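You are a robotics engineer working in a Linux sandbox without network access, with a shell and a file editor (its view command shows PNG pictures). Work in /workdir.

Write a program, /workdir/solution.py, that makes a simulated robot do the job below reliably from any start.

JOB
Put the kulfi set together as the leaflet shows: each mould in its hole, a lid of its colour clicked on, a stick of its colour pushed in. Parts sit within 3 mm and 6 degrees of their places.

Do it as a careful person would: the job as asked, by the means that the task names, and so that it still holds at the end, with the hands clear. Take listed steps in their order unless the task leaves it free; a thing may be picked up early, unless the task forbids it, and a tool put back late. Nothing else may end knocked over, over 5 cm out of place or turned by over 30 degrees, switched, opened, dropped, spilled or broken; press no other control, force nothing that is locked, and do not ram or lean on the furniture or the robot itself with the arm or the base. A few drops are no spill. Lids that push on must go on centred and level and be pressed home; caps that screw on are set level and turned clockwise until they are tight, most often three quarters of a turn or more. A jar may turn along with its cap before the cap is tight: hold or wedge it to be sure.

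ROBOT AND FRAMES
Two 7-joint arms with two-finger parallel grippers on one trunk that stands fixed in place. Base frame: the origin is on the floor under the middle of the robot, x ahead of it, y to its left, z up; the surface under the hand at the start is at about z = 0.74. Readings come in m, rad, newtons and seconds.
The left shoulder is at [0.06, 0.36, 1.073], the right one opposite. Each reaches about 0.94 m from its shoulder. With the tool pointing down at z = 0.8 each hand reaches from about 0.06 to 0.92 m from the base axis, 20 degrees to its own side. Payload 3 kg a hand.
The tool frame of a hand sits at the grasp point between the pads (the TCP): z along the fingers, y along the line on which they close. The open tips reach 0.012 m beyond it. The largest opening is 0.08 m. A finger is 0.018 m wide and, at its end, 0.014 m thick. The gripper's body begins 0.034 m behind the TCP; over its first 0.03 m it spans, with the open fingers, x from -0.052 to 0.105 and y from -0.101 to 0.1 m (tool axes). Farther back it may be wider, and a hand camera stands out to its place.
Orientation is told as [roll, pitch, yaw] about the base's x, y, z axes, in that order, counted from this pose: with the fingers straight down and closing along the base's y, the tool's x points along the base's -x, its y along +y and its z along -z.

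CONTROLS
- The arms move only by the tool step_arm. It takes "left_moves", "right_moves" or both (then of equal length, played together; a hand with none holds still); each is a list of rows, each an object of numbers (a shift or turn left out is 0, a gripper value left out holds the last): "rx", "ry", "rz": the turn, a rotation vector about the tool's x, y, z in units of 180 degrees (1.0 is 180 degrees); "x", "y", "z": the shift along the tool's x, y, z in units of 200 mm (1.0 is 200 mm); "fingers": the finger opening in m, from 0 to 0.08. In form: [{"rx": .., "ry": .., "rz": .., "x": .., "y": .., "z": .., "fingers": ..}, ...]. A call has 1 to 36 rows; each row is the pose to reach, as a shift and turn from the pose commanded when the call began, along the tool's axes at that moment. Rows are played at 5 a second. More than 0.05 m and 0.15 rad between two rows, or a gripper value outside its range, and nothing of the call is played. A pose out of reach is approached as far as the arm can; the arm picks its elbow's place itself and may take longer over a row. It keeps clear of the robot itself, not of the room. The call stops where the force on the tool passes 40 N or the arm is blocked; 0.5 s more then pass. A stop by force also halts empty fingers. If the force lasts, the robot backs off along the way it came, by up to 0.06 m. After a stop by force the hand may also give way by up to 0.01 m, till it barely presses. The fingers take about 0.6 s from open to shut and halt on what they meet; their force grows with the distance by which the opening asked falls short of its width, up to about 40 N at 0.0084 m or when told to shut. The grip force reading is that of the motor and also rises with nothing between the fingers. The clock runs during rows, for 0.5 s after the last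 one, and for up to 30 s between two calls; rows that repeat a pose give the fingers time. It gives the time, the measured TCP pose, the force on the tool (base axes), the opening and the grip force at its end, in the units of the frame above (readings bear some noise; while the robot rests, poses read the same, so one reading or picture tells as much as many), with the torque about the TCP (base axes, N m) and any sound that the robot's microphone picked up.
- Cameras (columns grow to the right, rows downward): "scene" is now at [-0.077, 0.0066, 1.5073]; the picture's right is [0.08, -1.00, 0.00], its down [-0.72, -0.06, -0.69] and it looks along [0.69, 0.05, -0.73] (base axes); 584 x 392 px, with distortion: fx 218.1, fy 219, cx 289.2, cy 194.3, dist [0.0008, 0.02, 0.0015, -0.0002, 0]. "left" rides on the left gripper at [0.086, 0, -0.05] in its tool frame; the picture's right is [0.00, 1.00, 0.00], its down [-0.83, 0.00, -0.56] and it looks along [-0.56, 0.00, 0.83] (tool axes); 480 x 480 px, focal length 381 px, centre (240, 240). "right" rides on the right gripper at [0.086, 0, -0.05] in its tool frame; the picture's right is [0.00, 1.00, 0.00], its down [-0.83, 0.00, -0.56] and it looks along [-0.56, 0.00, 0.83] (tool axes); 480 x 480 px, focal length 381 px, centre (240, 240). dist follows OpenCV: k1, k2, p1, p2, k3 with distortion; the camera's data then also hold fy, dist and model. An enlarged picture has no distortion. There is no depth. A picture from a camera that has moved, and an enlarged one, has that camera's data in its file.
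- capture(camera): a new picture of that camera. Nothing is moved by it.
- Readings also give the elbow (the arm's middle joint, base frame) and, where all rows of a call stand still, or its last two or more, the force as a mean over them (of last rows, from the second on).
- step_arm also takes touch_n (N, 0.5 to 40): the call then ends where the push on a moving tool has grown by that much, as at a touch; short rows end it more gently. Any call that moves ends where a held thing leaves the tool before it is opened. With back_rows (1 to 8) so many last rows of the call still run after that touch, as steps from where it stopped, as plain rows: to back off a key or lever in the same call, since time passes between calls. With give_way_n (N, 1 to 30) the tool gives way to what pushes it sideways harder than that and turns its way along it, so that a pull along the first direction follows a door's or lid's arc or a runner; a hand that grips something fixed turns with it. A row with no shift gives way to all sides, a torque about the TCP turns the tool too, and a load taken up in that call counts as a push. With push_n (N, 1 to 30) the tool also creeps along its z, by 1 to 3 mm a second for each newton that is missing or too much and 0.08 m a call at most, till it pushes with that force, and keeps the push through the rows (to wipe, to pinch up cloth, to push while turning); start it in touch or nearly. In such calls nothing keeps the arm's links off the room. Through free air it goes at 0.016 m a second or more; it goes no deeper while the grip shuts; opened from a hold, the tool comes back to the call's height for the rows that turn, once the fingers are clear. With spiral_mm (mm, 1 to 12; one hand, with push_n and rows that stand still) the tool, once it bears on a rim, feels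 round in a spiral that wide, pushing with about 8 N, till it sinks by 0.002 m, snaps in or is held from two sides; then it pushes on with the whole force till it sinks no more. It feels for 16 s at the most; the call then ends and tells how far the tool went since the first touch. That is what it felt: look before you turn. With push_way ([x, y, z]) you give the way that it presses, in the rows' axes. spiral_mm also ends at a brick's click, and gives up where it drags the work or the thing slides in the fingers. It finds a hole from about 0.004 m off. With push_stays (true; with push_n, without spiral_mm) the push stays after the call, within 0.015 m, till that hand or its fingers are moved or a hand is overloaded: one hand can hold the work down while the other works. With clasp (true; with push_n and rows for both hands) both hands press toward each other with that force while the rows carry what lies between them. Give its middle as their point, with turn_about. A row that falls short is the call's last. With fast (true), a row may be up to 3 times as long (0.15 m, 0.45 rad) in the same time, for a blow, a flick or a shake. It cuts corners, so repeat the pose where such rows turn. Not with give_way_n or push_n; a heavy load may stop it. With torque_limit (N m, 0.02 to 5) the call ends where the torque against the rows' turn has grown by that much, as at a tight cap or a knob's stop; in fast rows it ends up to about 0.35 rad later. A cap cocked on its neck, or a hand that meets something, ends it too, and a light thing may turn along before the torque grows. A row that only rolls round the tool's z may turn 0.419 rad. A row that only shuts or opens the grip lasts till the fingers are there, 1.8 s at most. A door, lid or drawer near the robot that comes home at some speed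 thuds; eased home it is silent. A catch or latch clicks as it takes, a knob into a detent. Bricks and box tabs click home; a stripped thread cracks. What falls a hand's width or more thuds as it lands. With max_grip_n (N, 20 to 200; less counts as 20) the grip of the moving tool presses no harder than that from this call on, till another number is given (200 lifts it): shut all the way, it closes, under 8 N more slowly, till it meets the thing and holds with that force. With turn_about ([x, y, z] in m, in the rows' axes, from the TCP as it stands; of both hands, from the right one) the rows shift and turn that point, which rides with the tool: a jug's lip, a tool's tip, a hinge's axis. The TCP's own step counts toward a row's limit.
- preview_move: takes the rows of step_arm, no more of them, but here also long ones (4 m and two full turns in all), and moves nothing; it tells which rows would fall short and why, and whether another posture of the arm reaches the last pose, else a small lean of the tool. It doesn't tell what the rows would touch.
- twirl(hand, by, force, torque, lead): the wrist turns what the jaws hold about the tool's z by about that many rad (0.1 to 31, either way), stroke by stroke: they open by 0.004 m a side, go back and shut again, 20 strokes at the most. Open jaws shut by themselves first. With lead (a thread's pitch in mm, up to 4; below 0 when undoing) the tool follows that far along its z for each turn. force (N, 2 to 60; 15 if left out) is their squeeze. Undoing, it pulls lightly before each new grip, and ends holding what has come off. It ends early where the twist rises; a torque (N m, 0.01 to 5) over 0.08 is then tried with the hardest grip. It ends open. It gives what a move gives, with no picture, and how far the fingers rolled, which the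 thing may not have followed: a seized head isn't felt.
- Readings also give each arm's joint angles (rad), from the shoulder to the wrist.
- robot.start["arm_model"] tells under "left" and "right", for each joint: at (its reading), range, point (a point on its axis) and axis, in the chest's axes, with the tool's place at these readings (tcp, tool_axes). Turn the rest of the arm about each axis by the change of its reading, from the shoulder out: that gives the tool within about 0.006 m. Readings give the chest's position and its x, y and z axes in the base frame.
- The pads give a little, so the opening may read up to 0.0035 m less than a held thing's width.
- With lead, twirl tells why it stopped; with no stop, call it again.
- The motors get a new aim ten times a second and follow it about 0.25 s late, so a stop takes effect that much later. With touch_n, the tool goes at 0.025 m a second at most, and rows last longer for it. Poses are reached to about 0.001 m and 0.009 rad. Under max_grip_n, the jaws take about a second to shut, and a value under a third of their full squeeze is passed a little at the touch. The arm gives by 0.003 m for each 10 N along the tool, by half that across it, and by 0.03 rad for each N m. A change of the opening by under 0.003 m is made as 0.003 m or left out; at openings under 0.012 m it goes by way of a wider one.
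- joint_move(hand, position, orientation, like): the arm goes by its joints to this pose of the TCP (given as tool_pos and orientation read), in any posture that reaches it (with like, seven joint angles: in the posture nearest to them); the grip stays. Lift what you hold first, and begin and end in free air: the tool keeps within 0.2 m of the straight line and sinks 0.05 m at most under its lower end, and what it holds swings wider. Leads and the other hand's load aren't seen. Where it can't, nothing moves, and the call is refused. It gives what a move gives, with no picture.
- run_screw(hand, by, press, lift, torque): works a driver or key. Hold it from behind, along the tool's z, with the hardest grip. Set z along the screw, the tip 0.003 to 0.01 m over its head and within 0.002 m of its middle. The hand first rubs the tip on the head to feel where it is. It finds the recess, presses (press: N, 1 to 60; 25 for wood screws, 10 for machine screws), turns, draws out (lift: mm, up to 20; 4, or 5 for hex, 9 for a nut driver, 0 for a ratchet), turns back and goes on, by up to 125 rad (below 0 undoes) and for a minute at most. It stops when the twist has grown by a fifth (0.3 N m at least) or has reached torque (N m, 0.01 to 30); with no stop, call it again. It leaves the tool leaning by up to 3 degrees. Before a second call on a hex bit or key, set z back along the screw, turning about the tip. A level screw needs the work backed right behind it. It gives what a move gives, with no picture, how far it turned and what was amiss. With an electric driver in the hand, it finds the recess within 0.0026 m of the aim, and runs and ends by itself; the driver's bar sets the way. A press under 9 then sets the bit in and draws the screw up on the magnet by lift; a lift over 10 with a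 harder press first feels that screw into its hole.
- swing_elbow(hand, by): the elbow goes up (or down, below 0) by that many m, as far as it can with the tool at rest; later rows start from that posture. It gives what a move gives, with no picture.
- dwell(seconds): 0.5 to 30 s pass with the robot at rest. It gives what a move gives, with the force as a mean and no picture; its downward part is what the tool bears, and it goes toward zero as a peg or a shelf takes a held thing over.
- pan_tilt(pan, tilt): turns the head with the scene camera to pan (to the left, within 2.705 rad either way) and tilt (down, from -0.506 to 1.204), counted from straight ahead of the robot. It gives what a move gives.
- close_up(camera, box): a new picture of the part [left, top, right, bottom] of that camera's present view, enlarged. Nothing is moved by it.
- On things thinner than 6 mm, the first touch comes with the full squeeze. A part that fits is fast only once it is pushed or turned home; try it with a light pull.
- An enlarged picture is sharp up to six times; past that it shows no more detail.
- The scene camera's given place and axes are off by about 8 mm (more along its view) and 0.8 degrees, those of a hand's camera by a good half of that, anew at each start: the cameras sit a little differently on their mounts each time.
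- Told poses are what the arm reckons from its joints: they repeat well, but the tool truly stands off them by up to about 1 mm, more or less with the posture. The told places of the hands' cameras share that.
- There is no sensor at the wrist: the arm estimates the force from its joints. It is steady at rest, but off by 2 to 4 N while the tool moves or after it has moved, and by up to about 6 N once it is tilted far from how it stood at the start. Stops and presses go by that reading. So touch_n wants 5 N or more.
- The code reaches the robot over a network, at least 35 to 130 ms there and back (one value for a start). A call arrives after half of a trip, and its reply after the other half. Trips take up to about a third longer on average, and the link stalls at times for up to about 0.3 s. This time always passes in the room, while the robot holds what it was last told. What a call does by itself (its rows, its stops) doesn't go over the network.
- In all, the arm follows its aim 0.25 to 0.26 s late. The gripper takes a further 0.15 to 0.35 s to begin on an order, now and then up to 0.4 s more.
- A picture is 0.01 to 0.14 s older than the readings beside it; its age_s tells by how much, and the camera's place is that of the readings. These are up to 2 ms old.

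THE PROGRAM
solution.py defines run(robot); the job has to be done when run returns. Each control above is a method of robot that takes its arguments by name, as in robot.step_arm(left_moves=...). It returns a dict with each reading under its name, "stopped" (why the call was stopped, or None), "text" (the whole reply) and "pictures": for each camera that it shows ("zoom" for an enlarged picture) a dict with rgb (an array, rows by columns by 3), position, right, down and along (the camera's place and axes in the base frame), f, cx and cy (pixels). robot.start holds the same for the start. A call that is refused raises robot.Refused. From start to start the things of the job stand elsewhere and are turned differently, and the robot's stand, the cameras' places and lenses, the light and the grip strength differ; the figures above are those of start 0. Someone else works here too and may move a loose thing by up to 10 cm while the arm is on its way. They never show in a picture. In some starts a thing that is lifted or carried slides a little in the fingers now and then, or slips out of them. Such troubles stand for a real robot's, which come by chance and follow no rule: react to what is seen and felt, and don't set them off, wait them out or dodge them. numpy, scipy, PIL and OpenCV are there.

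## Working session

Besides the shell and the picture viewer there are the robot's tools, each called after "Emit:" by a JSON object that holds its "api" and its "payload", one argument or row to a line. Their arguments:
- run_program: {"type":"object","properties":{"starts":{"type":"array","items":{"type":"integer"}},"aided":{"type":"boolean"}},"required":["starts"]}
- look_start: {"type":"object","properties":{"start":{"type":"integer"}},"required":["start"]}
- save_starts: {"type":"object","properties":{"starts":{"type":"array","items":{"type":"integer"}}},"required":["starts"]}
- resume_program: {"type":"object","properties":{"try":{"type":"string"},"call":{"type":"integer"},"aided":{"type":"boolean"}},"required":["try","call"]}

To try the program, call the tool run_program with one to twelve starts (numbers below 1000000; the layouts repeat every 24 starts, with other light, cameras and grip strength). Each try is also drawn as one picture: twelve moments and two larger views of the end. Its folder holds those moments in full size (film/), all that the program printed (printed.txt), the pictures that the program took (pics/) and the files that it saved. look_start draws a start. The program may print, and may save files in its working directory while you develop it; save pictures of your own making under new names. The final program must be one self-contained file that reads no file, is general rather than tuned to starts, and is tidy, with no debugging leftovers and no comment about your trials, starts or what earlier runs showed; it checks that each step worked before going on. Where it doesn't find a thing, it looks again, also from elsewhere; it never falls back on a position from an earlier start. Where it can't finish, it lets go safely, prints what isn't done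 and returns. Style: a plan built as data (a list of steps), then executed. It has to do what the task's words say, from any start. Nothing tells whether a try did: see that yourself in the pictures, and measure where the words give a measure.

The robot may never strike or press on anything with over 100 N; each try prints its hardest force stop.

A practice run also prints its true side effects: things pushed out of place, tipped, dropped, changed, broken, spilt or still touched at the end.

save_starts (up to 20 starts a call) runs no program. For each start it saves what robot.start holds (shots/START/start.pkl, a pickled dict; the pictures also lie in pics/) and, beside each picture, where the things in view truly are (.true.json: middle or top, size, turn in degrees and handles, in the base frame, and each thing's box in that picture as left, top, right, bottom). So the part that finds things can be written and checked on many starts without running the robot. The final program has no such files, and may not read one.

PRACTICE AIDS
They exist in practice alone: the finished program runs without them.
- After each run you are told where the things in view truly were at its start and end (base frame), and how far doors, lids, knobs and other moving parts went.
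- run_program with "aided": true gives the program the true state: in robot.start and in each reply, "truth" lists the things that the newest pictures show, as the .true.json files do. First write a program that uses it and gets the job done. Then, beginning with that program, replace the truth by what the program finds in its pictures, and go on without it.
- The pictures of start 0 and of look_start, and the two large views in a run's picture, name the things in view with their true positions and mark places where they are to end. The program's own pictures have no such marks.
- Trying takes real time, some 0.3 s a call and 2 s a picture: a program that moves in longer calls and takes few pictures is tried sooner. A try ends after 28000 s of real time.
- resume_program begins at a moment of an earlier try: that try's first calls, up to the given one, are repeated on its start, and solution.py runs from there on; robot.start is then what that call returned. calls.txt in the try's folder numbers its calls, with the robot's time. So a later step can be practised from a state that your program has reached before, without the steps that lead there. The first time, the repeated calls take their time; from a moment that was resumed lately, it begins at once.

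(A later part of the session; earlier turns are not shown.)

```bash
cd /workdir; cat > dev/common.py <<'E'
import numpy as np, cv2, pickle, time
from scipy.spatial.transform import Rotation as Rot
R0=np.diag([-1.,1.,-1.])
def rot_of(rpy): return Rot.from_euler('xyz',rpy).as_matrix()@R0
def ori(yaw,tilt=0): return rot_of([0,-np.radians(tilt),np.radians(yaw)])
CAM=np.array([0.0865,0,-0.05]); ALONG=np.array([-0.5623,0,0.8269])
LOG=[]
class Arm:
    def __init__(s,robot,side):
        s.r=robot; s.side=side; s.sync(robot.start)
    def sync(s,o):
        s.p=np.array(o[s.side+'_tool_pos'],float); s.R=rot_of(o[s.side+'_orientation']); s.o=o
    def rows(s,wps,step=0.045,astep=0.14,fingers=None):
        rows=[];p,R=s.p,s.R
        for q,Q in wps:
            q=np.array(q,float)
            rv=Rot.from_matrix(R.T@Q).as_rotvec()
            n=max(1,int(np.ceil(max(np.linalg.norm(q-p)/step,np.linalg.norm(rv)/astep))))
            for i in range(1,n+1):
                pi=p+(q-p)*i/n; Ri=R@Rot.from_rotvec(rv*i/n).as_matrix()
                d=s.R.T@(pi-s.p)/0.2; w=Rot.from_matrix(s.R.T@Ri).as_rotvec()/np.pi
                row=dict(x=d[0],y=d[1],z=d[2],rx=w[0],ry=w[1],rz=w[2])
                if fingers is not None: row['fingers']=fingers
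                rows.append({k:float(v) for k,v in row.items()})
            p,R=q,Q
        return rows,p,R
    def go(s,q,Q=None,fingers=None,step=0.045,fix=0,**kw):
        Q=s.R if Q is None else Q
        rows,p,R=s.rows([(q,Q)],step=step,fingers=fingers)
        o=s.r.step_arm(**{s.side+'_moves':rows},**kw)
        s.sync(o)
        if o['stopped']: print('STOP',o['stopped'])
        if fix: return s.go(q,Q,fix=fix-1)
        return o
    def grip(s,w,**kw):
        o=s.r.step_arm(**{s.side+'_moves':[dict(fingers=w)]},**kw); s.sync(o); return o
    def show(s,tag=''):
        o=s.o; k=s.side
        print(tag,'t',o['clock'],o[k+'_tool_pos'],o[k+'_orientation'],'F',o[k+'_contact_force'],'gap',o[k+'_finger_gap'],o[k+'_finger_force'],o['stopped'],{a:o[a] for a in o if not a.startswith(('left','right','chest','head','clock','text','pictures','truth','stopped','arm_model'))})
    def view(s,t,az,el,d):
        R=ori(az,55.8-el); return s.go(np.array(t)-R@ALONG*d-R@CAM,R)
    def snap(s,tag,t=None,half=60):
        o=s.r.capture(camera=s.side); p=o['pictures'][s.side]
        LOG.append((tag,s.side,p,o[s.side+'_tool_pos'],o[s.side+'_orientation'],o.get('truth')))
        if t is not None:
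            v=np.array(t)-p['position']; u=p['cx']+p['f']*(v@p['right'])/(v@p['along']); w=p['cy']+p['f']*(v@p['down'])/(v@p['along'])
            u=int(np.clip(u,half,480-half)); w=int(np.clip(w,half,480-half))
            o=s.r.close_up(camera=s.side,box=[u-half,w-half,u+half,w+half])
            LOG.append((tag+'_z',s.side,o['pictures']['zoom'],o[s.side+'_tool_pos'],o[s.side+'_orientation'],None))
        return o
def save(): pickle.dump(LOG,open('log.pkl','wb'))
def truth(robot,name):
    for t in robot.capture(camera='scene')['truth']:
        if t['name']==name: return t
E
cat dev/common.py > solution.py; cat >> solution.py <<'E'
def run(robot):
    L=Arm(robot,'left');R=Arm(robot,'right')
    L.go([0.55,0.35,1.05]);
    # lid
    R.go([0.65,-0.173,0.85],ori(0),fix=1); R.snap('lid_pre')
    R.go([0.65,-0.173,0.7535],ori(0),step=0.02,fix=1); R.show('down'); R.snap('lid_down')
    R.grip(0.0); R.show('grip')
    R.go([0.65,-0.173,1.0]); R.snap('lid_held')
    R.go([0.58,-0.05,1.05],ori(90)); R.show()
    t=[0.58,-0.05,1.045]
    L.view(t,-90,0,0.25); L.show('view'); L.snap('lid_side',t,60)
    L.view(t,-90,-25,0.25); L.show('view'); L.snap('lid_under',t,60)
    L.view(t,-90,0,0.35)
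    L.snap('hand_front',[0.58,-0.05,1.1],160)
    R.go([0.58,-0.05,1.05],ori(0)); L.snap('hand_side',[0.56,-0.05,1.1],130)
    R.go([0.65,-0.173,1.0],ori(0)); R.go([0.65,-0.173,0.77],fix=1); R.go([0.65,-0.173,0.7537],step=0.01); R.grip(0.08)
    R.go([0.65,-0.173,0.95])
    # stick
    R.go([0.508,0.018,0.92],ori(90),fingers=0.04,fix=1); R.snap('stick_pre')
    R.go([0.508,0.018,0.822],step=0.02,fix=1); R.snap('stick_down'); R.grip(0.0); R.show('grip')
    R.go([0.508,0.018,0.92],step=0.02); R.snap('stick_held');R.show()
    R.go([0.58,-0.05,1.05],ori(90)); t=[0.58,-0.05,1.02]
    L.view(t,-90,0,0.25); L.snap('stick_side',t,85); L.snap('stick_tip',[0.58,-0.05,0.985],40)
    R.go([0.58,-0.05,1.05],ori(0)); L.snap('stick_side2',t,85); R.snap('stick_held2',t,150)
    L.go([0.5,0.35,1.05],ori(0))
    L.view([0.567,0.326,0.78],0,25,0.25); L.show(); L.snap('mould_side',[0.567,0.326,0.78],80)
    save()
E
```

```text
(no output)
```

Emit:
{"api": "run_program", "payload": {
  "starts": [0]
}}

```text
start 0: the program crashed; ended at 4 s after 4 calls; force stops 0; side effects: none; picture: runs/005_start0/film.png
truly, at the start (base frame, m): kulfi stand middle [0.727, 0.124, 0.765], turned 165.0 degrees; red mould middle [0.816, 0.291, 0.78], turned -116.0 degrees; red stick middle [0.501, 0.108, 0.791], turned -86.0 degrees; yellow mould middle [0.625, 0.464, 0.78], turned -18.0 degrees; yellow stick middle [0.49, 0.242, 0.791], turned -86.0 degrees; green mould middle [0.551, 0.481, 0.78], turned -22.0 degrees; green stick middle [0.504, 0.063, 0.791], turned -86.0 degrees; blue mould middle [0.726, 0.268, 0.78], turned 44.0 degrees; blue stick middle [0.497, 0.153, 0.791], turned -86.0 degrees; pink mould middle [0.567, 0.326, 0.78], turned 30.0 degrees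; pink stick middle [0.508, 0.018, 0.791], turned -86.0 degrees; purple mould middle [0.779, 0.382, 0.78], turned -51.0 degrees; purple stick middle [0.494, 0.197, 0.791], turned -86.0 degrees; red lid middle [0.65, -0.173, 0.749], turned -175.0 degrees; yellow lid middle [0.502, -0.179, 0.749], turned -103.0 degrees; green lid middle [0.781, -0.273, 0.749], turned 92.0 degrees
truly, at the end (base frame, m): kulfi stand middle [0.727, 0.124, 0.765], turned 165.0 degrees; red mould middle [0.816, 0.291, 0.78], turned -116.0 degrees; red stick middle [0.501, 0.108, 0.791], turned -86.0 degrees; yellow mould middle [0.625, 0.464, 0.78], turned -18.0 degrees; yellow stick middle [0.49, 0.242, 0.791], turned -86.0 degrees; green mould middle [0.551, 0.481, 0.78], turned -22.0 degrees; green stick middle [0.504, 0.063, 0.791], turned -86.0 degrees; blue mould middle [0.726, 0.268, 0.78], turned 44.0 degrees; blue stick middle [0.497, 0.153, 0.791], turned -86.0 degrees; pink mould middle [0.567, 0.326, 0.78], turned 30.0 degrees; pink stick middle [0.508, 0.018, 0.791], turned -86.0 degrees; purple mould middle [0.779, 0.382, 0.78], turned -51.0 degrees; purple stick middle [0.494, 0.197, 0.791], turned -86.0 degrees; red lid middle [0.65, -0.173, 0.749], turned -175.0 degrees; yellow lid middle [0.502, -0.179, 0.749], turned -103.0 degrees; green lid middle [0.781, -0.273, 0.749], turned 92.0 degrees
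Traceback (most recent call last):
  File "solution.py", line 59, in run
    R.go([0.65,-0.173,0.85],ori(0),fix=1); R.snap('lid_pre')
                                           ~~~~~~^^^^^^^^^^^
  File "solution.py", line 44, in snap
    LOG.append((tag,s.side,p,o[s.side+'_tool_pos'],o[s.side+'_orientation'],o.get('truth')))
                             ~^^^^^^^^^^^^^^^^^^^^
KeyError: 'right_tool_pos'
```

```bash
cd /workdir; for f in dev/common.py solution.py; do sed -i "s/o\[s.side+'_tool_pos'\],o\[s.side+'_orientation'\]/s.p,s.R/g" $f; done; grep -n LOG solution.py
```

```text
7:LOG=[]
44:        LOG.append((tag,s.side,p,s.p,s.R,o.get('truth')))
49:            LOG.append((tag+'_z',s.side,o['pictures']['zoom'],s.p,s.R,None))
51:def save(): pickle.dump(LOG,open('log.pkl','wb'))
```

Emit:
{"api": "run_program", "payload": {
  "starts": [0],
  "aided": true
}}

```text
start 0: the program ran to its end; ended at 52 s after 53 calls; force stops 0; side effects: kulfi stick pink is still touched; picture: runs/006_start0/film.png
truly, at the start (base frame, m): kulfi stand middle [0.727, 0.124, 0.765], turned 165.0 degrees; red mould middle [0.816, 0.291, 0.78], turned -116.0 degrees; red stick middle [0.501, 0.108, 0.791], turned -86.0 degrees; yellow mould middle [0.625, 0.464, 0.78], turned -18.0 degrees; yellow stick middle [0.49, 0.242, 0.791], turned -86.0 degrees; green mould middle [0.551, 0.481, 0.78], turned -22.0 degrees; green stick middle [0.504, 0.063, 0.791], turned -86.0 degrees; blue mould middle [0.726, 0.268, 0.78], turned 44.0 degrees; blue stick middle [0.497, 0.153, 0.791], turned -86.0 degrees; pink mould middle [0.567, 0.326, 0.78], turned 30.0 degrees; pink stick middle [0.508, 0.018, 0.791], turned -86.0 degrees; purple mould middle [0.779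, 0.382, 0.78], turned -51.0 degrees; purple stick middle [0.494, 0.197, 0.791], turned -86.0 degrees; red lid middle [0.65, -0.173, 0.749], turned -175.0 degrees; yellow lid middle [0.502, -0.179, 0.749], turned -103.0 degrees; green lid middle [0.781, -0.273, 0.749], turned 92.0 degrees
truly, at the end (base frame, m): kulfi stand middle [0.727, 0.124, 0.765], turned 165.0 degrees; red mould middle [0.816, 0.291, 0.78], turned -116.0 degrees; red stick middle [0.501, 0.108, 0.791], turned -86.0 degrees; yellow mould middle [0.625, 0.464, 0.78], turned -18.0 degrees; yellow stick middle [0.49, 0.242, 0.791], turned -86.0 degrees; green mould middle [0.551, 0.481, 0.78], turned -22.0 degrees; green stick middle [0.504, 0.063, 0.791], turned -86.0 degrees; blue mould middle [0.726, 0.268, 0.78], turned 44.0 degrees; blue stick middle [0.497, 0.152, 0.791], turned -86.0 degrees; pink mould middle [0.567, 0.326, 0.78], turned 30.0 degrees; pink stick middle [0.579, -0.05, 1.019], turned -175.0 degrees; purple mould middle [0.779, 0.382, 0.78], turned -51.0 degrees; purple stick middle [0.494, 0.197, 0.791], turned -86.0 degrees; red lid middle [0.65, -0.172, 0.749], turned -157.0 degrees; yellow lid middle [0.502, -0.179, 0.749], turned -103.0 degrees; green lid middle [0.781, -0.273, 0.749], turned 92.0 degrees
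down t 6.1 [0.6499, -0.1737, 0.7534] [-0.002, 0.002, 0.005] F [0.9, 0.4, -1.6] gap 0.08 0.0 None {}
grip t 7.9 [0.6501, -0.1737, 0.7536] [-0.002, 0.0, 0.005] F [1.4, 0.8, -2.0] gap 0.049 39.8 None {}
 t 12.7 [0.5795, -0.0501, 1.0501] [-0.005, -0.002, 1.566] F [0.7, -0.3, -1.5] gap 0.0487 38.7 None {}
view t 15.8 [0.5797, 0.1097, 1.0887] [0.012, -0.972, -1.578] F [-1.8, -1.0, -1.2] gap 0.08 0.2 None {}
view t 17.3 [0.5798, 0.1131, 1.0167] [-0.005, -1.412, -1.571] F [-2.7, -1.7, -0.1] gap 0.08 0.0 None {}
grip t 37.2 [0.5088, 0.0182, 0.8221] [0.005, -0.005, 1.56] F [1.1, -1.5, 2.2] gap 0.0121 40.1 None {}
 t 38.8 [0.5075, 0.0177, 0.9198] [0.007, -0.005, 1.56] F [1.3, 0.4, -0.8] gap 0.0121 40.2 None {}
 t 51.4 [0.4405, 0.3256, 0.8872] [0.0, -0.545, -0.002] F [0.1, -1.4, 0.8] gap 0.08 0.0 None {}
```

```bash
cd /workdir; cat > dev/sheet.py <<'E'
import pickle,sys,cv2,numpy as np
L=pickle.load(open(sys.argv[1]+'/log.pkl','rb'))
tags=sys.argv[3:]; n=int(sys.argv[2])
ims=[]
for e in L:
    if not tags or e[0] in tags:
        im=cv2.resize(e[2]['rgb'],(480,480))[::-1,::-1,::-1].copy() if e[1]!='scene' else cv2.resize(e[2]['rgb'],(480,480))[...,::-1].copy()
        cv2.putText(im,e[0],(5,470),0,0.6,(0,255,255),1); ims.append(im)
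while len(ims)%n: ims.append(np.zeros_like(ims[0]))
cv2.imwrite('/workdir/dev/v.png',np.vstack([np.hstack(ims[i:i+n]) for i in range(0,len(ims),n)]))
E
python3 dev/sheet.py runs/006_start0 4 lid_pre lid_down lid_held lid_side_z lid_under_z hand_front_z hand_side_z stick_pre stick_down stick_held stick_side_z stick_tip_z stick_side2_z stick_held2_z mould_side_z hand_side
```

```text
(no output)
```

View /workdir/dev/v.png

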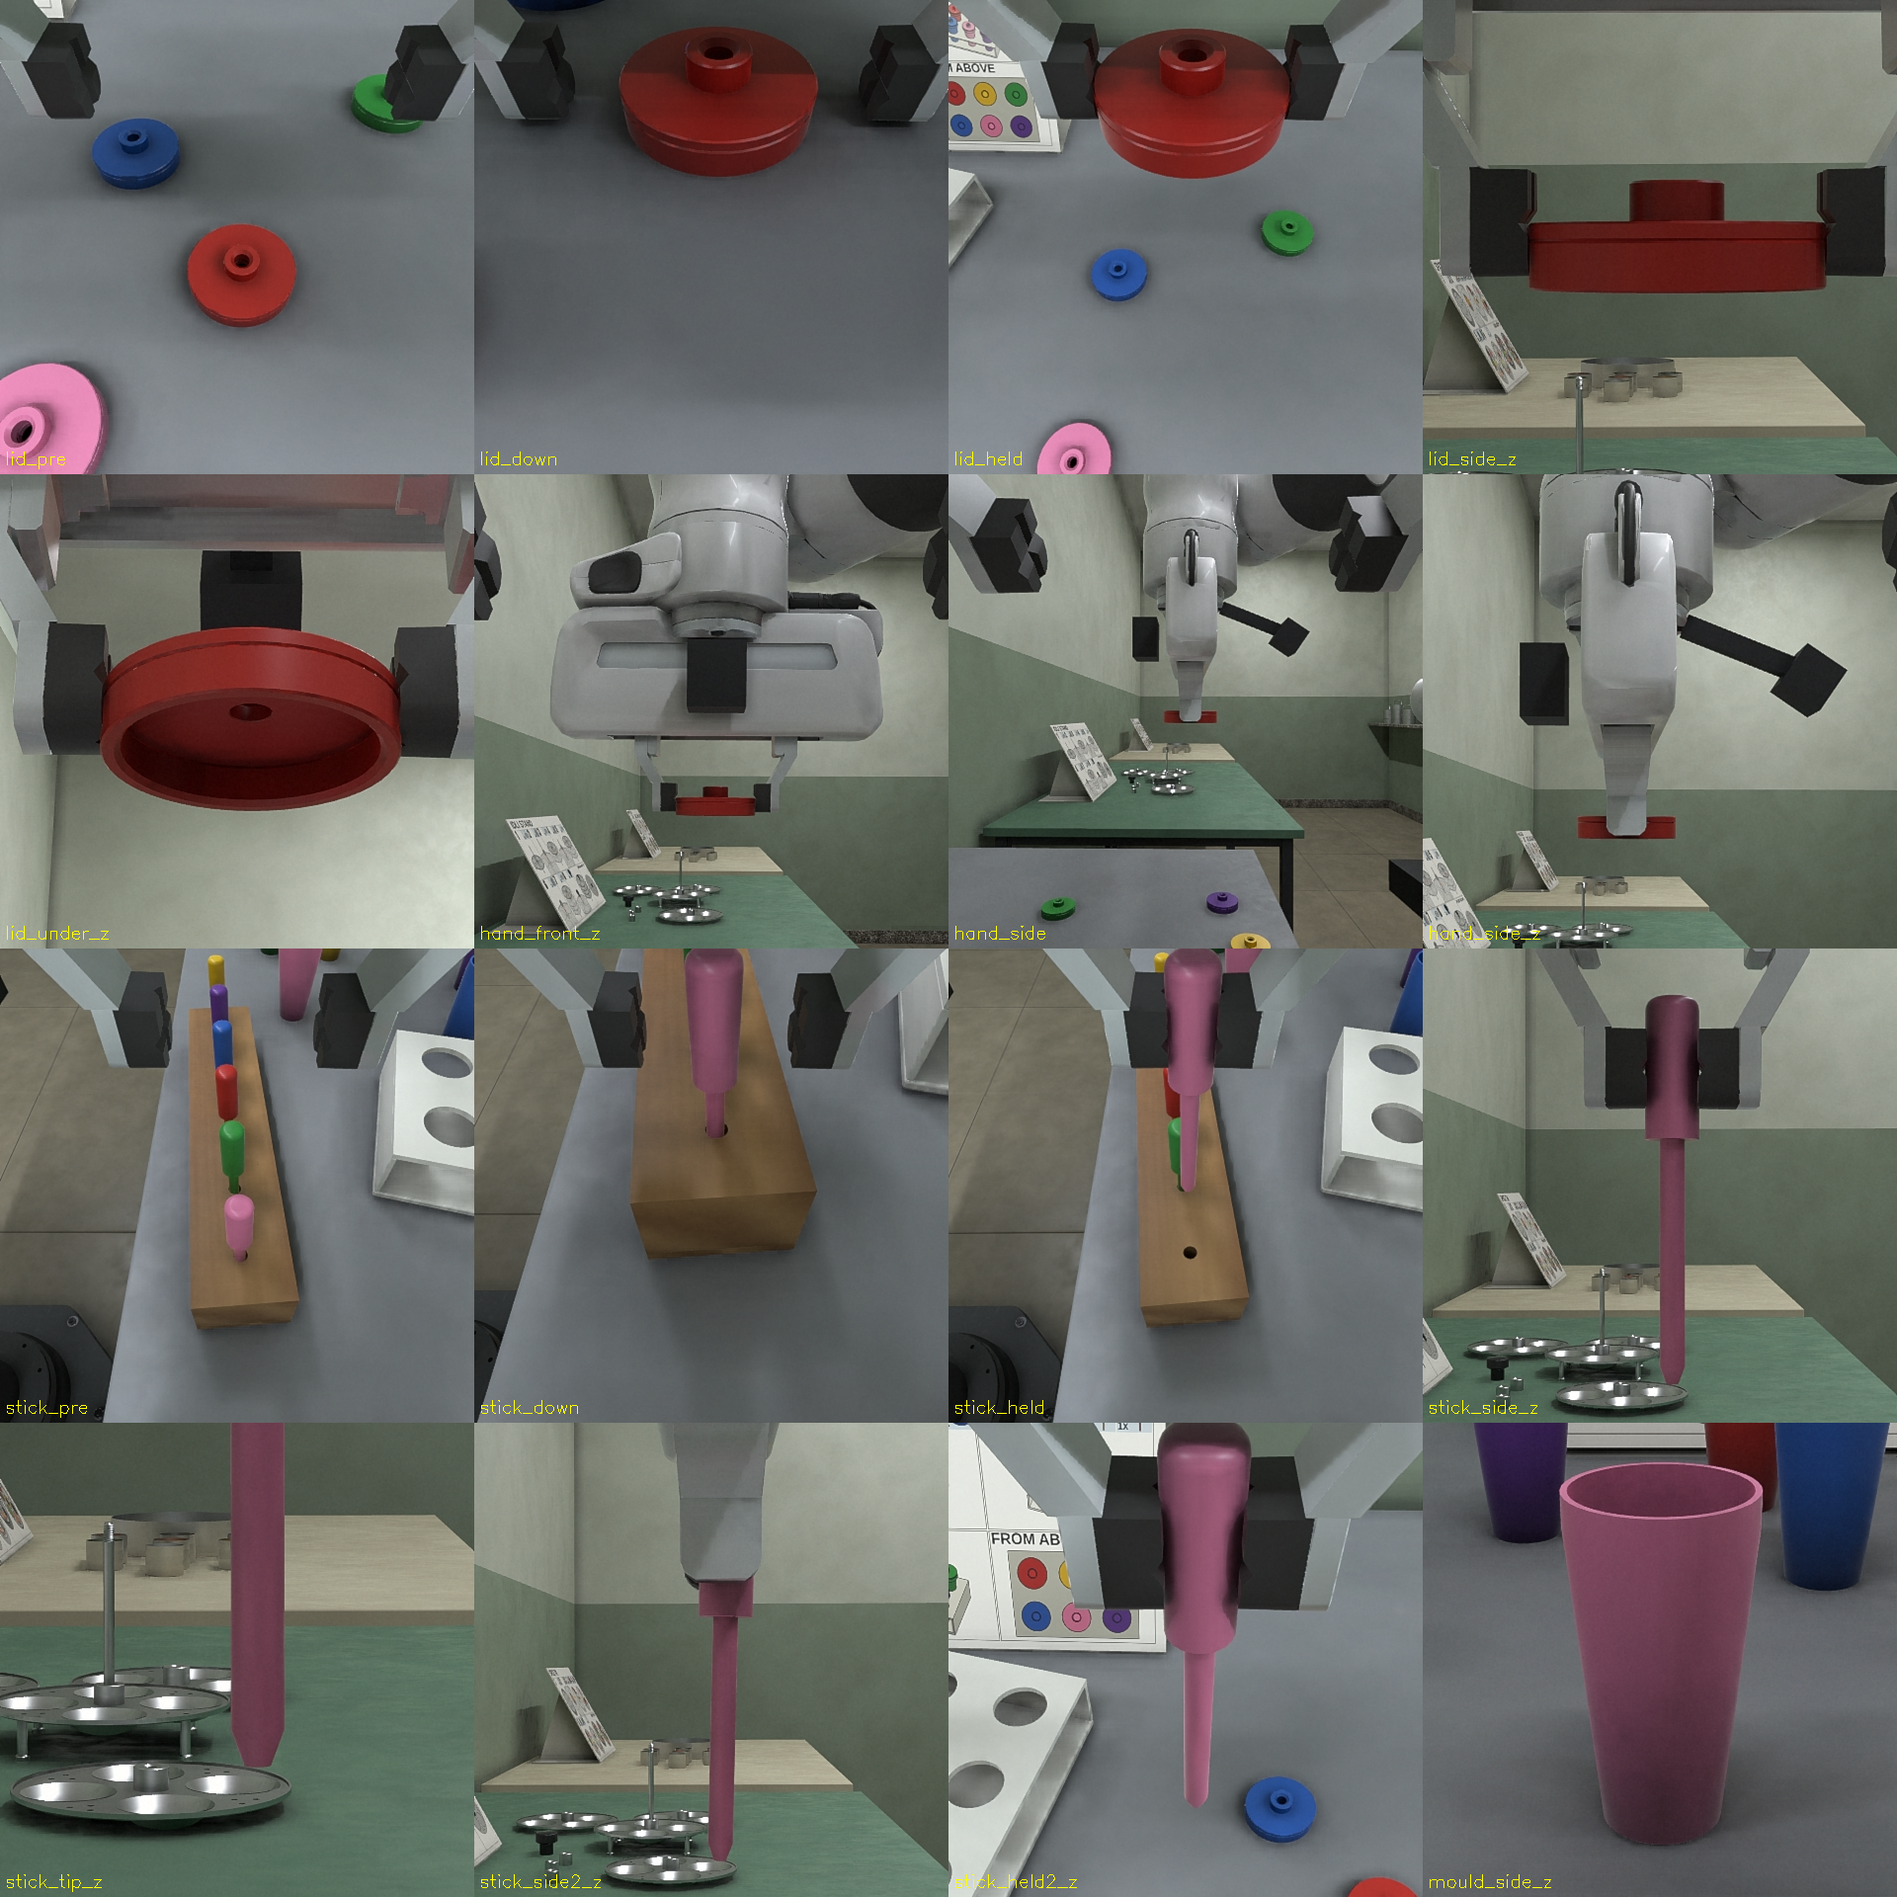

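```bash
cd /workdir; cat dev/common.py > solution.py; cat >> solution.py <<'E'
def tr(robot,*names):
    T=robot.capture(camera='scene')['truth']
    for t in T:
        if t['name'] in names: print('   TRUE',t['name'],t['centre'],t['yaw'],t['tilt'],t['foot_top_z'])
    return {t['name']:t for t in T}
def run(robot):
    L=Arm(robot,'left');R=Arm(robot,'right')
    R.go([0.5,-0.35,1.05])
    L.go([0.727,0.124,0.87],ori(-15),fingers=0.054,fix=1)
    L.go([0.727,0.124,0.79],step=0.015,touch_n=8,fix=1); L.show('in'); L.snap('stand_in')
    L.grip(0.0); L.show('grip')
    L.go([0.727,0.124,0.82],step=0.015); L.show('up'); tr(robot,'kulfi stand'); L.snap('stand_up')
    L.go([0.68,0.03,0.82],ori(-90),step=0.02,fix=1); L.show('moved'); tr(robot,'kulfi stand')
    L.go([0.68,0.03,0.785],step=0.01,touch_n=6); L.show('set')
    L.grip(0.054); L.go([0.68,0.03,0.93]); T=tr(robot,'kulfi stand')
    st=T['kulfi stand']; a=np.radians(st['yaw']); ex=np.array([np.cos(a),np.sin(a)]); ey=np.array([-ex[1],ex[0]])
    h=np.array(st['centre'][:2])+0.034*ey; print(h)
    L.go([0.551,0.481,0.93],ori(0),fingers=0.07,fix=1)
    L.go([0.551,0.481,0.812],step=0.02,fix=1); L.snap('m_down'); L.grip(0.0,max_grip_n=20); L.show('grip')
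    L.go([0.551,0.481,0.93]); L.snap('m_held'); tr(robot,'green mould')
    L.go([*h,0.93],ori(-45),fix=1); L.go([*h,0.87],fix=1); L.snap('m_over')
    L.go([*h,0.80],step=0.01,touch_n=6); L.show('m in'); tr(robot,'green mould')
    L.grip(0.06); L.go([*h,0.93]); T=tr(robot,'green mould','kulfi stand'); L.snap('m_after',[*h,0.81],80)
    L.go([0.5,0.35,1.05],ori(0))
    m=T['green mould']['centre'][:2]; top=T['green mould']['foot_top_z'][1]
    R.go([0.781,-0.273,0.85],ori(0),fingers=0.07,fix=1); R.go([0.781,-0.273,0.7535],step=0.02,fix=1); R.grip(0.0); R.show('grip')
    R.go([0.781,-0.273,0.88]); R.go([*m,0.88],ori(45),fix=1); R.go([*m,top+0.025],fix=1); R.snap('l_over'); tr(robot,'green lid')
    R.go([*m,top-0.003],step=0.002,touch_n=5); R.show('l touch'); tr(robot,'green lid','green mould')
    for i in range(12):
        R.go(R.p+[0,0,-0.001]); R.show('l push'); tr(robot,'green lid','green mould')
        if R.o['right_contact_force'][2]>32: break
    print(R.o['text'])
    R.snap('l_in'); R.grip(0.06); R.go([*m,0.92]); T=tr(robot,'green lid','green mould','kulfi stand'); R.snap('l_after',[*h,0.81],80)
    m=T['green lid']['centre'][:2]; top=T['green lid']['foot_top_z'][1]
    R.go([0.504,0.063,0.92],ori(90),fingers=0.04,fix=1); R.go([0.504,0.063,0.822],step=0.02,fix=1); R.grip(0)
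    R.go([0.504,0.063,0.94],step=0.02); R.go([*m,0.94],ori(45),fix=1); R.go([*m,top+0.085],fix=1); R.snap('s_over'); tr(robot,'green stick')
    R.go([*m,top+0.01],step=0.004,touch_n=5); R.show('s touch'); tr(robot,'green stick')
    for i in range(14):
        R.go(R.p+[0,0,-0.001]); R.show('s push'); tr(robot,'green stick')
        if R.o['right_contact_force'][2]>32: break
    R.snap('s_in'); R.grip(0.04); R.go([*m,0.95]); tr(robot,'green lid','green mould','green stick','kulfi stand'); R.snap('s_after',[*h,0.83],80)
    R.go([0.5,-0.35,1.05],ori(0))
    L.view([*h,0.80],0,25,0.3); L.snap('side',[*h,0.80],100)
    save()
E
```

```text
(no output)
```

Emit:
{"api": "run_program", "payload": {
  "starts": [0],
  "aided": true
}}

```text
start 0: the program ran to its end; ended at 113 s after 135 calls; force stops 0; side effects: none; picture: runs/007_start0/film.png
truly, at the start (base frame, m): kulfi stand middle [0.727, 0.124, 0.765], turned 165.0 degrees; red mould middle [0.816, 0.291, 0.78], turned -116.0 degrees; red stick middle [0.501, 0.108, 0.791], turned -86.0 degrees; yellow mould middle [0.625, 0.464, 0.78], turned -18.0 degrees; yellow stick middle [0.49, 0.242, 0.791], turned -86.0 degrees; green mould middle [0.551, 0.481, 0.78], turned -22.0 degrees; green stick middle [0.504, 0.063, 0.791], turned -86.0 degrees; blue mould middle [0.726, 0.268, 0.78], turned 44.0 degrees; blue stick middle [0.497, 0.153, 0.791], turned -86.0 degrees; pink mould middle [0.567, 0.326, 0.78], turned 30.0 degrees; pink stick middle [0.508, 0.018, 0.791], turned -86.0 degrees; purple mould middle [0.779, 0.382, 0.78], turned -51.0 degrees; purple stick middle [0.494, 0.197, 0.791], turned -86.0 degrees; red lid middle [0.65, -0.173, 0.749], turned -175.0 degrees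; yellow lid middle [0.502, -0.179, 0.749], turned -103.0 degrees; green lid middle [0.781, -0.273, 0.749], turned 92.0 degrees
truly, at the end (base frame, m): kulfi stand middle [0.68, 0.03, 0.765], turned 90.0 degrees; red mould middle [0.816, 0.291, 0.78], turned -116.0 degrees; red stick middle [0.501, 0.108, 0.791], turned -86.0 degrees; yellow mould middle [0.625, 0.464, 0.78], turned -18.0 degrees; green mould middle [0.646, 0.03, 0.788], turned -65.0 degrees; green stick middle [0.645, 0.03, 0.826], turned -130.0 degrees; blue mould middle [0.726, 0.268, 0.78], turned 44.0 degrees; pink mould middle [0.567, 0.326, 0.78], turned 30.0 degrees; pink stick middle [0.508, 0.018, 0.791], turned -86.0 degrees; purple mould middle [0.779, 0.382, 0.78], turned -51.0 degrees; red lid middle [0.65, -0.173, 0.749], turned -175.0 degrees; yellow lid middle [0.502, -0.179, 0.749], turned -103.0 degrees; green lid middle [0.646, 0.03, 0.829], turned 138.0 degrees; blue lid middle [0.731, -0.111, 0.749], turned -17.0 degrees; pink lid middle [0.581, -0.097, 0.749], turned 63.0 degrees; purple lid middle [0.528, -0.296, 0.749], turned -109.0 degrees
  TRUE green stick [0.643, 0.029, 0.826] -130.0 2 [0.78, 0.872]
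s push t 93.2 [0.6445, 0.0296, 0.857] [0.0, 0.002, 0.789] F [1.9, -0.6, 1.7] gap 0.0121 40.0 None {}
   TRUE green stick [0.643, 0.029, 0.826] -130.0 2 [0.78, 0.872]
s push t 94.0 [0.6447, 0.0301, 0.857] [0.0, 0.002, 0.789] F [1.2, -0.9, 3.0] gap 0.0121 40.0 None {}
   TRUE green stick [0.644, 0.03, 0.826] -130.0 2 [0.78, 0.872]
s push t 94.8 [0.6447, 0.03, 0.8569] [0.0, 0.002, 0.789] F [0.8, -1.3, 4.5] gap 0.0121 40.2 None {}
   TRUE green stick [0.644, 0.029, 0.826] -130.0 2 [0.78, 0.872]
s push t 95.6 [0.6446, 0.0302, 0.8569] [-0.002, 0.0, 0.789] F [1.1, -1.6, 6.5] gap 0.0121 39.9 None {}
   TRUE green stick [0.644, 0.03, 0.826] -130.0 2 [0.78, 0.872]
s push t 96.5 [0.6456, 0.03, 0.8568] [0.0, 0.0, 0.789] F [0.8, -1.3, 8.7] gap 0.0121 39.7 None {}
   TRUE green stick [0.645, 0.03, 0.826] -130.0 2 [0.78, 0.872]
s push t 97.3 [0.6457, 0.0303, 0.8567] [0.0, 0.0, 0.789] F [0.5, -1.4, 9.6] gap 0.0121 40.2 None {}
   TRUE green stick [0.645, 0.03, 0.826] -130.0 2 [0.78, 0.872]
s push t 98.1 [0.646, 0.0303, 0.8567] [0.0, -0.002, 0.789] F [0.0, -1.4, 11.6] gap 0.0121 40.0 None {}
   TRUE green stick [0.645, 0.03, 0.826] -130.0 2 [0.78, 0.872]
s push t 99.0 [0.6456, 0.0303, 0.8566] [-0.002, -0.002, 0.789] F [0.4, -1.0, 12.6] gap 0.0121 39.7 None {}
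   TRUE green stick [0.645, 0.03, 0.826] -130.0 2 [0.78, 0.872]
s push t 99.8 [0.6458, 0.0308, 0.8569] [-0.002, -0.003, 0.789] F [1.4, -0.9, 14.6] gap 0.0121 40.1 None {}
   TRUE green stick [0.645, 0.03, 0.826] -130.0 2 [0.78, 0.872]
s push t 100.6 [0.6459, 0.0308, 0.8569] [-0.002, -0.003, 0.789] F [1.3, -1.1, 16.0] gap 0.0121 39.8 None {}
   TRUE green stick [0.645, 0.03, 0.826] -130.0 2 [0.78, 0.872]
s push t 101.5 [0.6461, 0.0308, 0.8569] [-0.002, -0.003, 0.789] F [1.1, -1.4, 17.5] gap 0.0121 40.2 None {}
   TRUE green stick [0.645, 0.03, 0.826] -130.0 2 [0.78, 0.872]
s push t 102.3 [0.6463, 0.0309, 0.8568] [-0.002, -0.003, 0.789] F [0.5, -1.8, 19.0] gap 0.0121 40.2 None {}
   TRUE green stick [0.646, 0.03, 0.826] -130.0 2 [0.78, 0.872]
s push t 103.1 [0.6467, 0.0309, 0.8568] [-0.002, -0.003, 0.789] F [-0.1, -2.5, 20.8] gap 0.0121 39.5 None {}
   TRUE green stick [0.646, 0.03, 0.826] -130.0 2 [0.78, 0.872]
   TRUE kulfi stand [0.68, 0.03, 0.765] 90.0 0 [0.74, 0.79]
   TRUE green mould [0.646, 0.03, 0.788] -65.0 0 [0.748, 0.828]
   TRUE green stick [0.645, 0.03, 0.826] -130.0 0 [0.78, 0.872]
   TRUE green lid [0.646, 0.03, 0.829] 138.0 0 [0.82, 0.838]
```

```bash
cd /workdir; head -n 62 runs/007_start0/printed.txt | cut -c1-220; python3 dev/sheet.py runs/007_start0 4 stand_in m_held m_over m_after_z l_over l_in l_after_z s_over s_in s_after_z side_z side
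```

```text
in t 10.9 [0.7265, 0.1239, 0.7903] [0.001, -0.002, -0.262] F [-0.8, 0.5, -0.2] gap 0.054 0.0 None {}
grip t 12.6 [0.7265, 0.1239, 0.7903] [0.0, 0.003, -0.262] F [-1.0, 0.9, 2.5] gap 0.0334 39.8 None {}
up t 13.6 [0.7269, 0.1243, 0.819] [-0.002, 0.007, -0.262] F [0.7, 0.5, -1.8] gap 0.0334 40.0 None {}
   TRUE kulfi stand [0.727, 0.124, 0.794] 165.0 0 [0.768, 0.819]
moved t 17.1 [0.6795, 0.0303, 0.8208] [0.002, 0.002, -1.574] F [0.4, -0.3, -3.2] gap 0.0332 39.9 None {}
   TRUE kulfi stand [0.68, 0.03, 0.795] 90.0 0 [0.77, 0.821]
STOP stopped in row 4 (left hand): the force on the tool changed by as much as was asked; the commanded pose now lies on the row's line, as far along as the tool got
set t 19.3 [0.6795, 0.0295, 0.7904] [0.002, 0.002, -1.574] F [0.3, -0.3, -3.4] gap 0.0332 40.2 stopped in row 4 (left hand): the force on the tool changed by as much as was asked; the commanded pose now lies on the row's
   TRUE kulfi stand [0.68, 0.029, 0.765] 90.0 0 [0.74, 0.79]
[0.646 0.029]
grip t 30.7 [0.5514, 0.4811, 0.8123] [-0.005, 0.005, 0.0] F [0.7, -1.9, -0.3] gap 0.04 17.6 None {}
   TRUE green mould [0.55, 0.481, 0.899] -22.0 0 [0.859, 0.939]
STOP stopped in row 7 (left hand): the force on the tool changed by as much as was asked; the commanded pose now lies on the row's line, as far along as the tool got
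m in t 40.3 [0.646, 0.0291, 0.8201] [0.002, 0.004, -0.78] F [-0.8, 0.1, 0.3] gap 0.04 18.0 stopped in row 7 (left hand): the force on the tool changed by as much as was asked; the commanded pose now lies on the row's lin
   TRUE green mould [0.646, 0.03, 0.788] -66.0 1 [0.748, 0.828]
   TRUE kulfi stand [0.68, 0.029, 0.765] 90.0 0 [0.74, 0.79]
   TRUE green mould [0.646, 0.03, 0.788] -66.0 0 [0.748, 0.828]
grip t 52.5 [0.7806, -0.2725, 0.7528] [0.0, 0.004, 0.0] F [1.0, 0.6, 0.2] gap 0.0491 39.8 None {}
   TRUE green lid [0.646, 0.03, 0.849] 138.0 0 [0.84, 0.858]
STOP stopped in row 13 (right hand): the force on the tool changed by as much as was asked; the commanded pose now lies on the row's line, as far along as the tool got
l touch t 61.4 [0.6461, 0.0302, 0.834] [-0.004, 0.0, 0.786] F [2.2, -1.7, 0.2] gap 0.0491 40.0 stopped in row 13 (right hand): the force on the tool changed by as much as was asked; the commanded pose now lies on the row
   TRUE green mould [0.646, 0.03, 0.788] -66.0 0 [0.748, 0.828]
   TRUE green lid [0.646, 0.031, 0.83] 138.0 0 [0.821, 0.84]
l push t 62.3 [0.6457, 0.0302, 0.8339] [0.0, 0.005, 0.785] F [1.4, -1.7, 1.8] gap 0.0491 40.0 None {}
   TRUE green mould [0.646, 0.03, 0.788] -66.0 0 [0.748, 0.828]
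   TRUE green lid [0.645, 0.031, 0.83] 138.0 0 [0.821, 0.839]
l push t 63.1 [0.6457, 0.0303, 0.8338] [0.0, 0.005, 0.785] F [1.3, -1.8, 3.7] gap 0.0491 40.5 None {}
   TRUE green mould [0.646, 0.03, 0.788] -66.0 0 [0.748, 0.828]
   TRUE green lid [0.646, 0.031, 0.83] 138.0 0 [0.821, 0.839]
l push t 64.0 [0.6459, 0.0304, 0.8337] [0.0, 0.005, 0.785] F [0.5, -2.4, 5.3] gap 0.0491 39.8 None {}
   TRUE green mould [0.646, 0.03, 0.788] -66.0 0 [0.748, 0.828]
   TRUE green lid [0.646, 0.031, 0.83] 138.0 0 [0.821, 0.839]
l push t 64.9 [0.6461, 0.0305, 0.8337] [0.0, 0.005, 0.785] F [-0.1, -2.9, 7.2] gap 0.0491 40.0 None {}
   TRUE green mould [0.646, 0.03, 0.788] -66.0 0 [0.748, 0.828]
   TRUE green lid [0.646, 0.031, 0.83] 138.0 0 [0.821, 0.839]
l push t 65.7 [0.6459, 0.0302, 0.8336] [-0.001, 0.002, 0.786] F [0.9, -1.2, 8.1] gap 0.0491 39.8 None {}
   TRUE green mould [0.646, 0.03, 0.788] -66.0 0 [0.748, 0.828]
   TRUE green lid [0.646, 0.031, 0.83] 138.0 0 [0.821, 0.839]
l push t 66.5 [0.6461, 0.0303, 0.8336] [-0.001, 0.002, 0.786] F [0.5, -0.8, 9.4] gap 0.0491 39.7 None {}
   TRUE green mould [0.646, 0.03, 0.788] -66.0 0 [0.748, 0.828]
   TRUE green lid [0.646, 0.031, 0.83] 138.0 0 [0.821, 0.839]
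l push t 67.3 [0.6462, 0.0305, 0.8335] [-0.001, 0.002, 0.786] F [0.3, -2.1, 11.2] gap 0.0491 40.2 None {}
   TRUE green mould [0.646, 0.03, 0.788] -66.0 0 [0.748, 0.828]
   TRUE green lid [0.646, 0.031, 0.83] 137.0 0 [0.821, 0.839]
l push t 68.4 [0.6463, 0.0304, 0.8335] [0.0, 0.002, 0.787] F [0.1, -1.4, 12.5] gap 0.0491 39.8 None {}
   TRUE green mould [0.646, 0.03, 0.788] -66.0 0 [0.748, 0.828]
   TRUE green lid [0.646, 0.031, 0.83] 138.0 0 [0.821, 0.839]
l push t 69.2 [0.6465, 0.0306, 0.8334] [0.0, 0.002, 0.785] F [-1.1, -3.2, 15.0] gap 0.0491 39.9 None {}
   TRUE green mould [0.646, 0.03, 0.788] -66.0 0 [0.747, 0.828]
   TRUE green lid [0.646, 0.031, 0.83] 137.0 0 [0.821, 0.839]
l push t 70.0 [0.6467, 0.0305, 0.8333] [0.0, 0.0, 0.785] F [-1.1, -2.2, 15.0] gap 0.0491 39.9 None {}
   TRUE green mould [0.646, 0.03, 0.788] -66.0 1 [0.747, 0.828]
   TRUE green lid [0.647, 0.031, 0.83] 138.0 0 [0.821, 0.839]
l push t 70.9 [0.6468, 0.0305, 0.8332] [0.0, 0.0, 0.785] F [-1.6, -2.5, 16.6] gap 0.0491 40.0 None {}
   TRUE green mould [0.646, 0.03, 0.788] -66.0 1 [0.747, 0.828]
   TRUE green lid [0.647, 0.031, 0.83] 138.0 0 [0.82, 0.839]
l push t 71.7 [0.6465, 0.0305, 0.8321] [0.0, 0.0, 0.787] F [-2.5, -2.7, 17.9] gap 0.0491 39.9 None {'heard': 'snap'}
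   TRUE green mould [0.646, 0.03, 0.788] -66.0 1 [0.747, 0.828]
   TRUE green lid [0.646, 0.031, 0.829] 138.0 1 [0.819, 0.838]
clock: 71.7
left_tool_pos: [0.4996, 0.3492, 1.0512]
left_orientation: [0.0, -0.002, -0.002]
```

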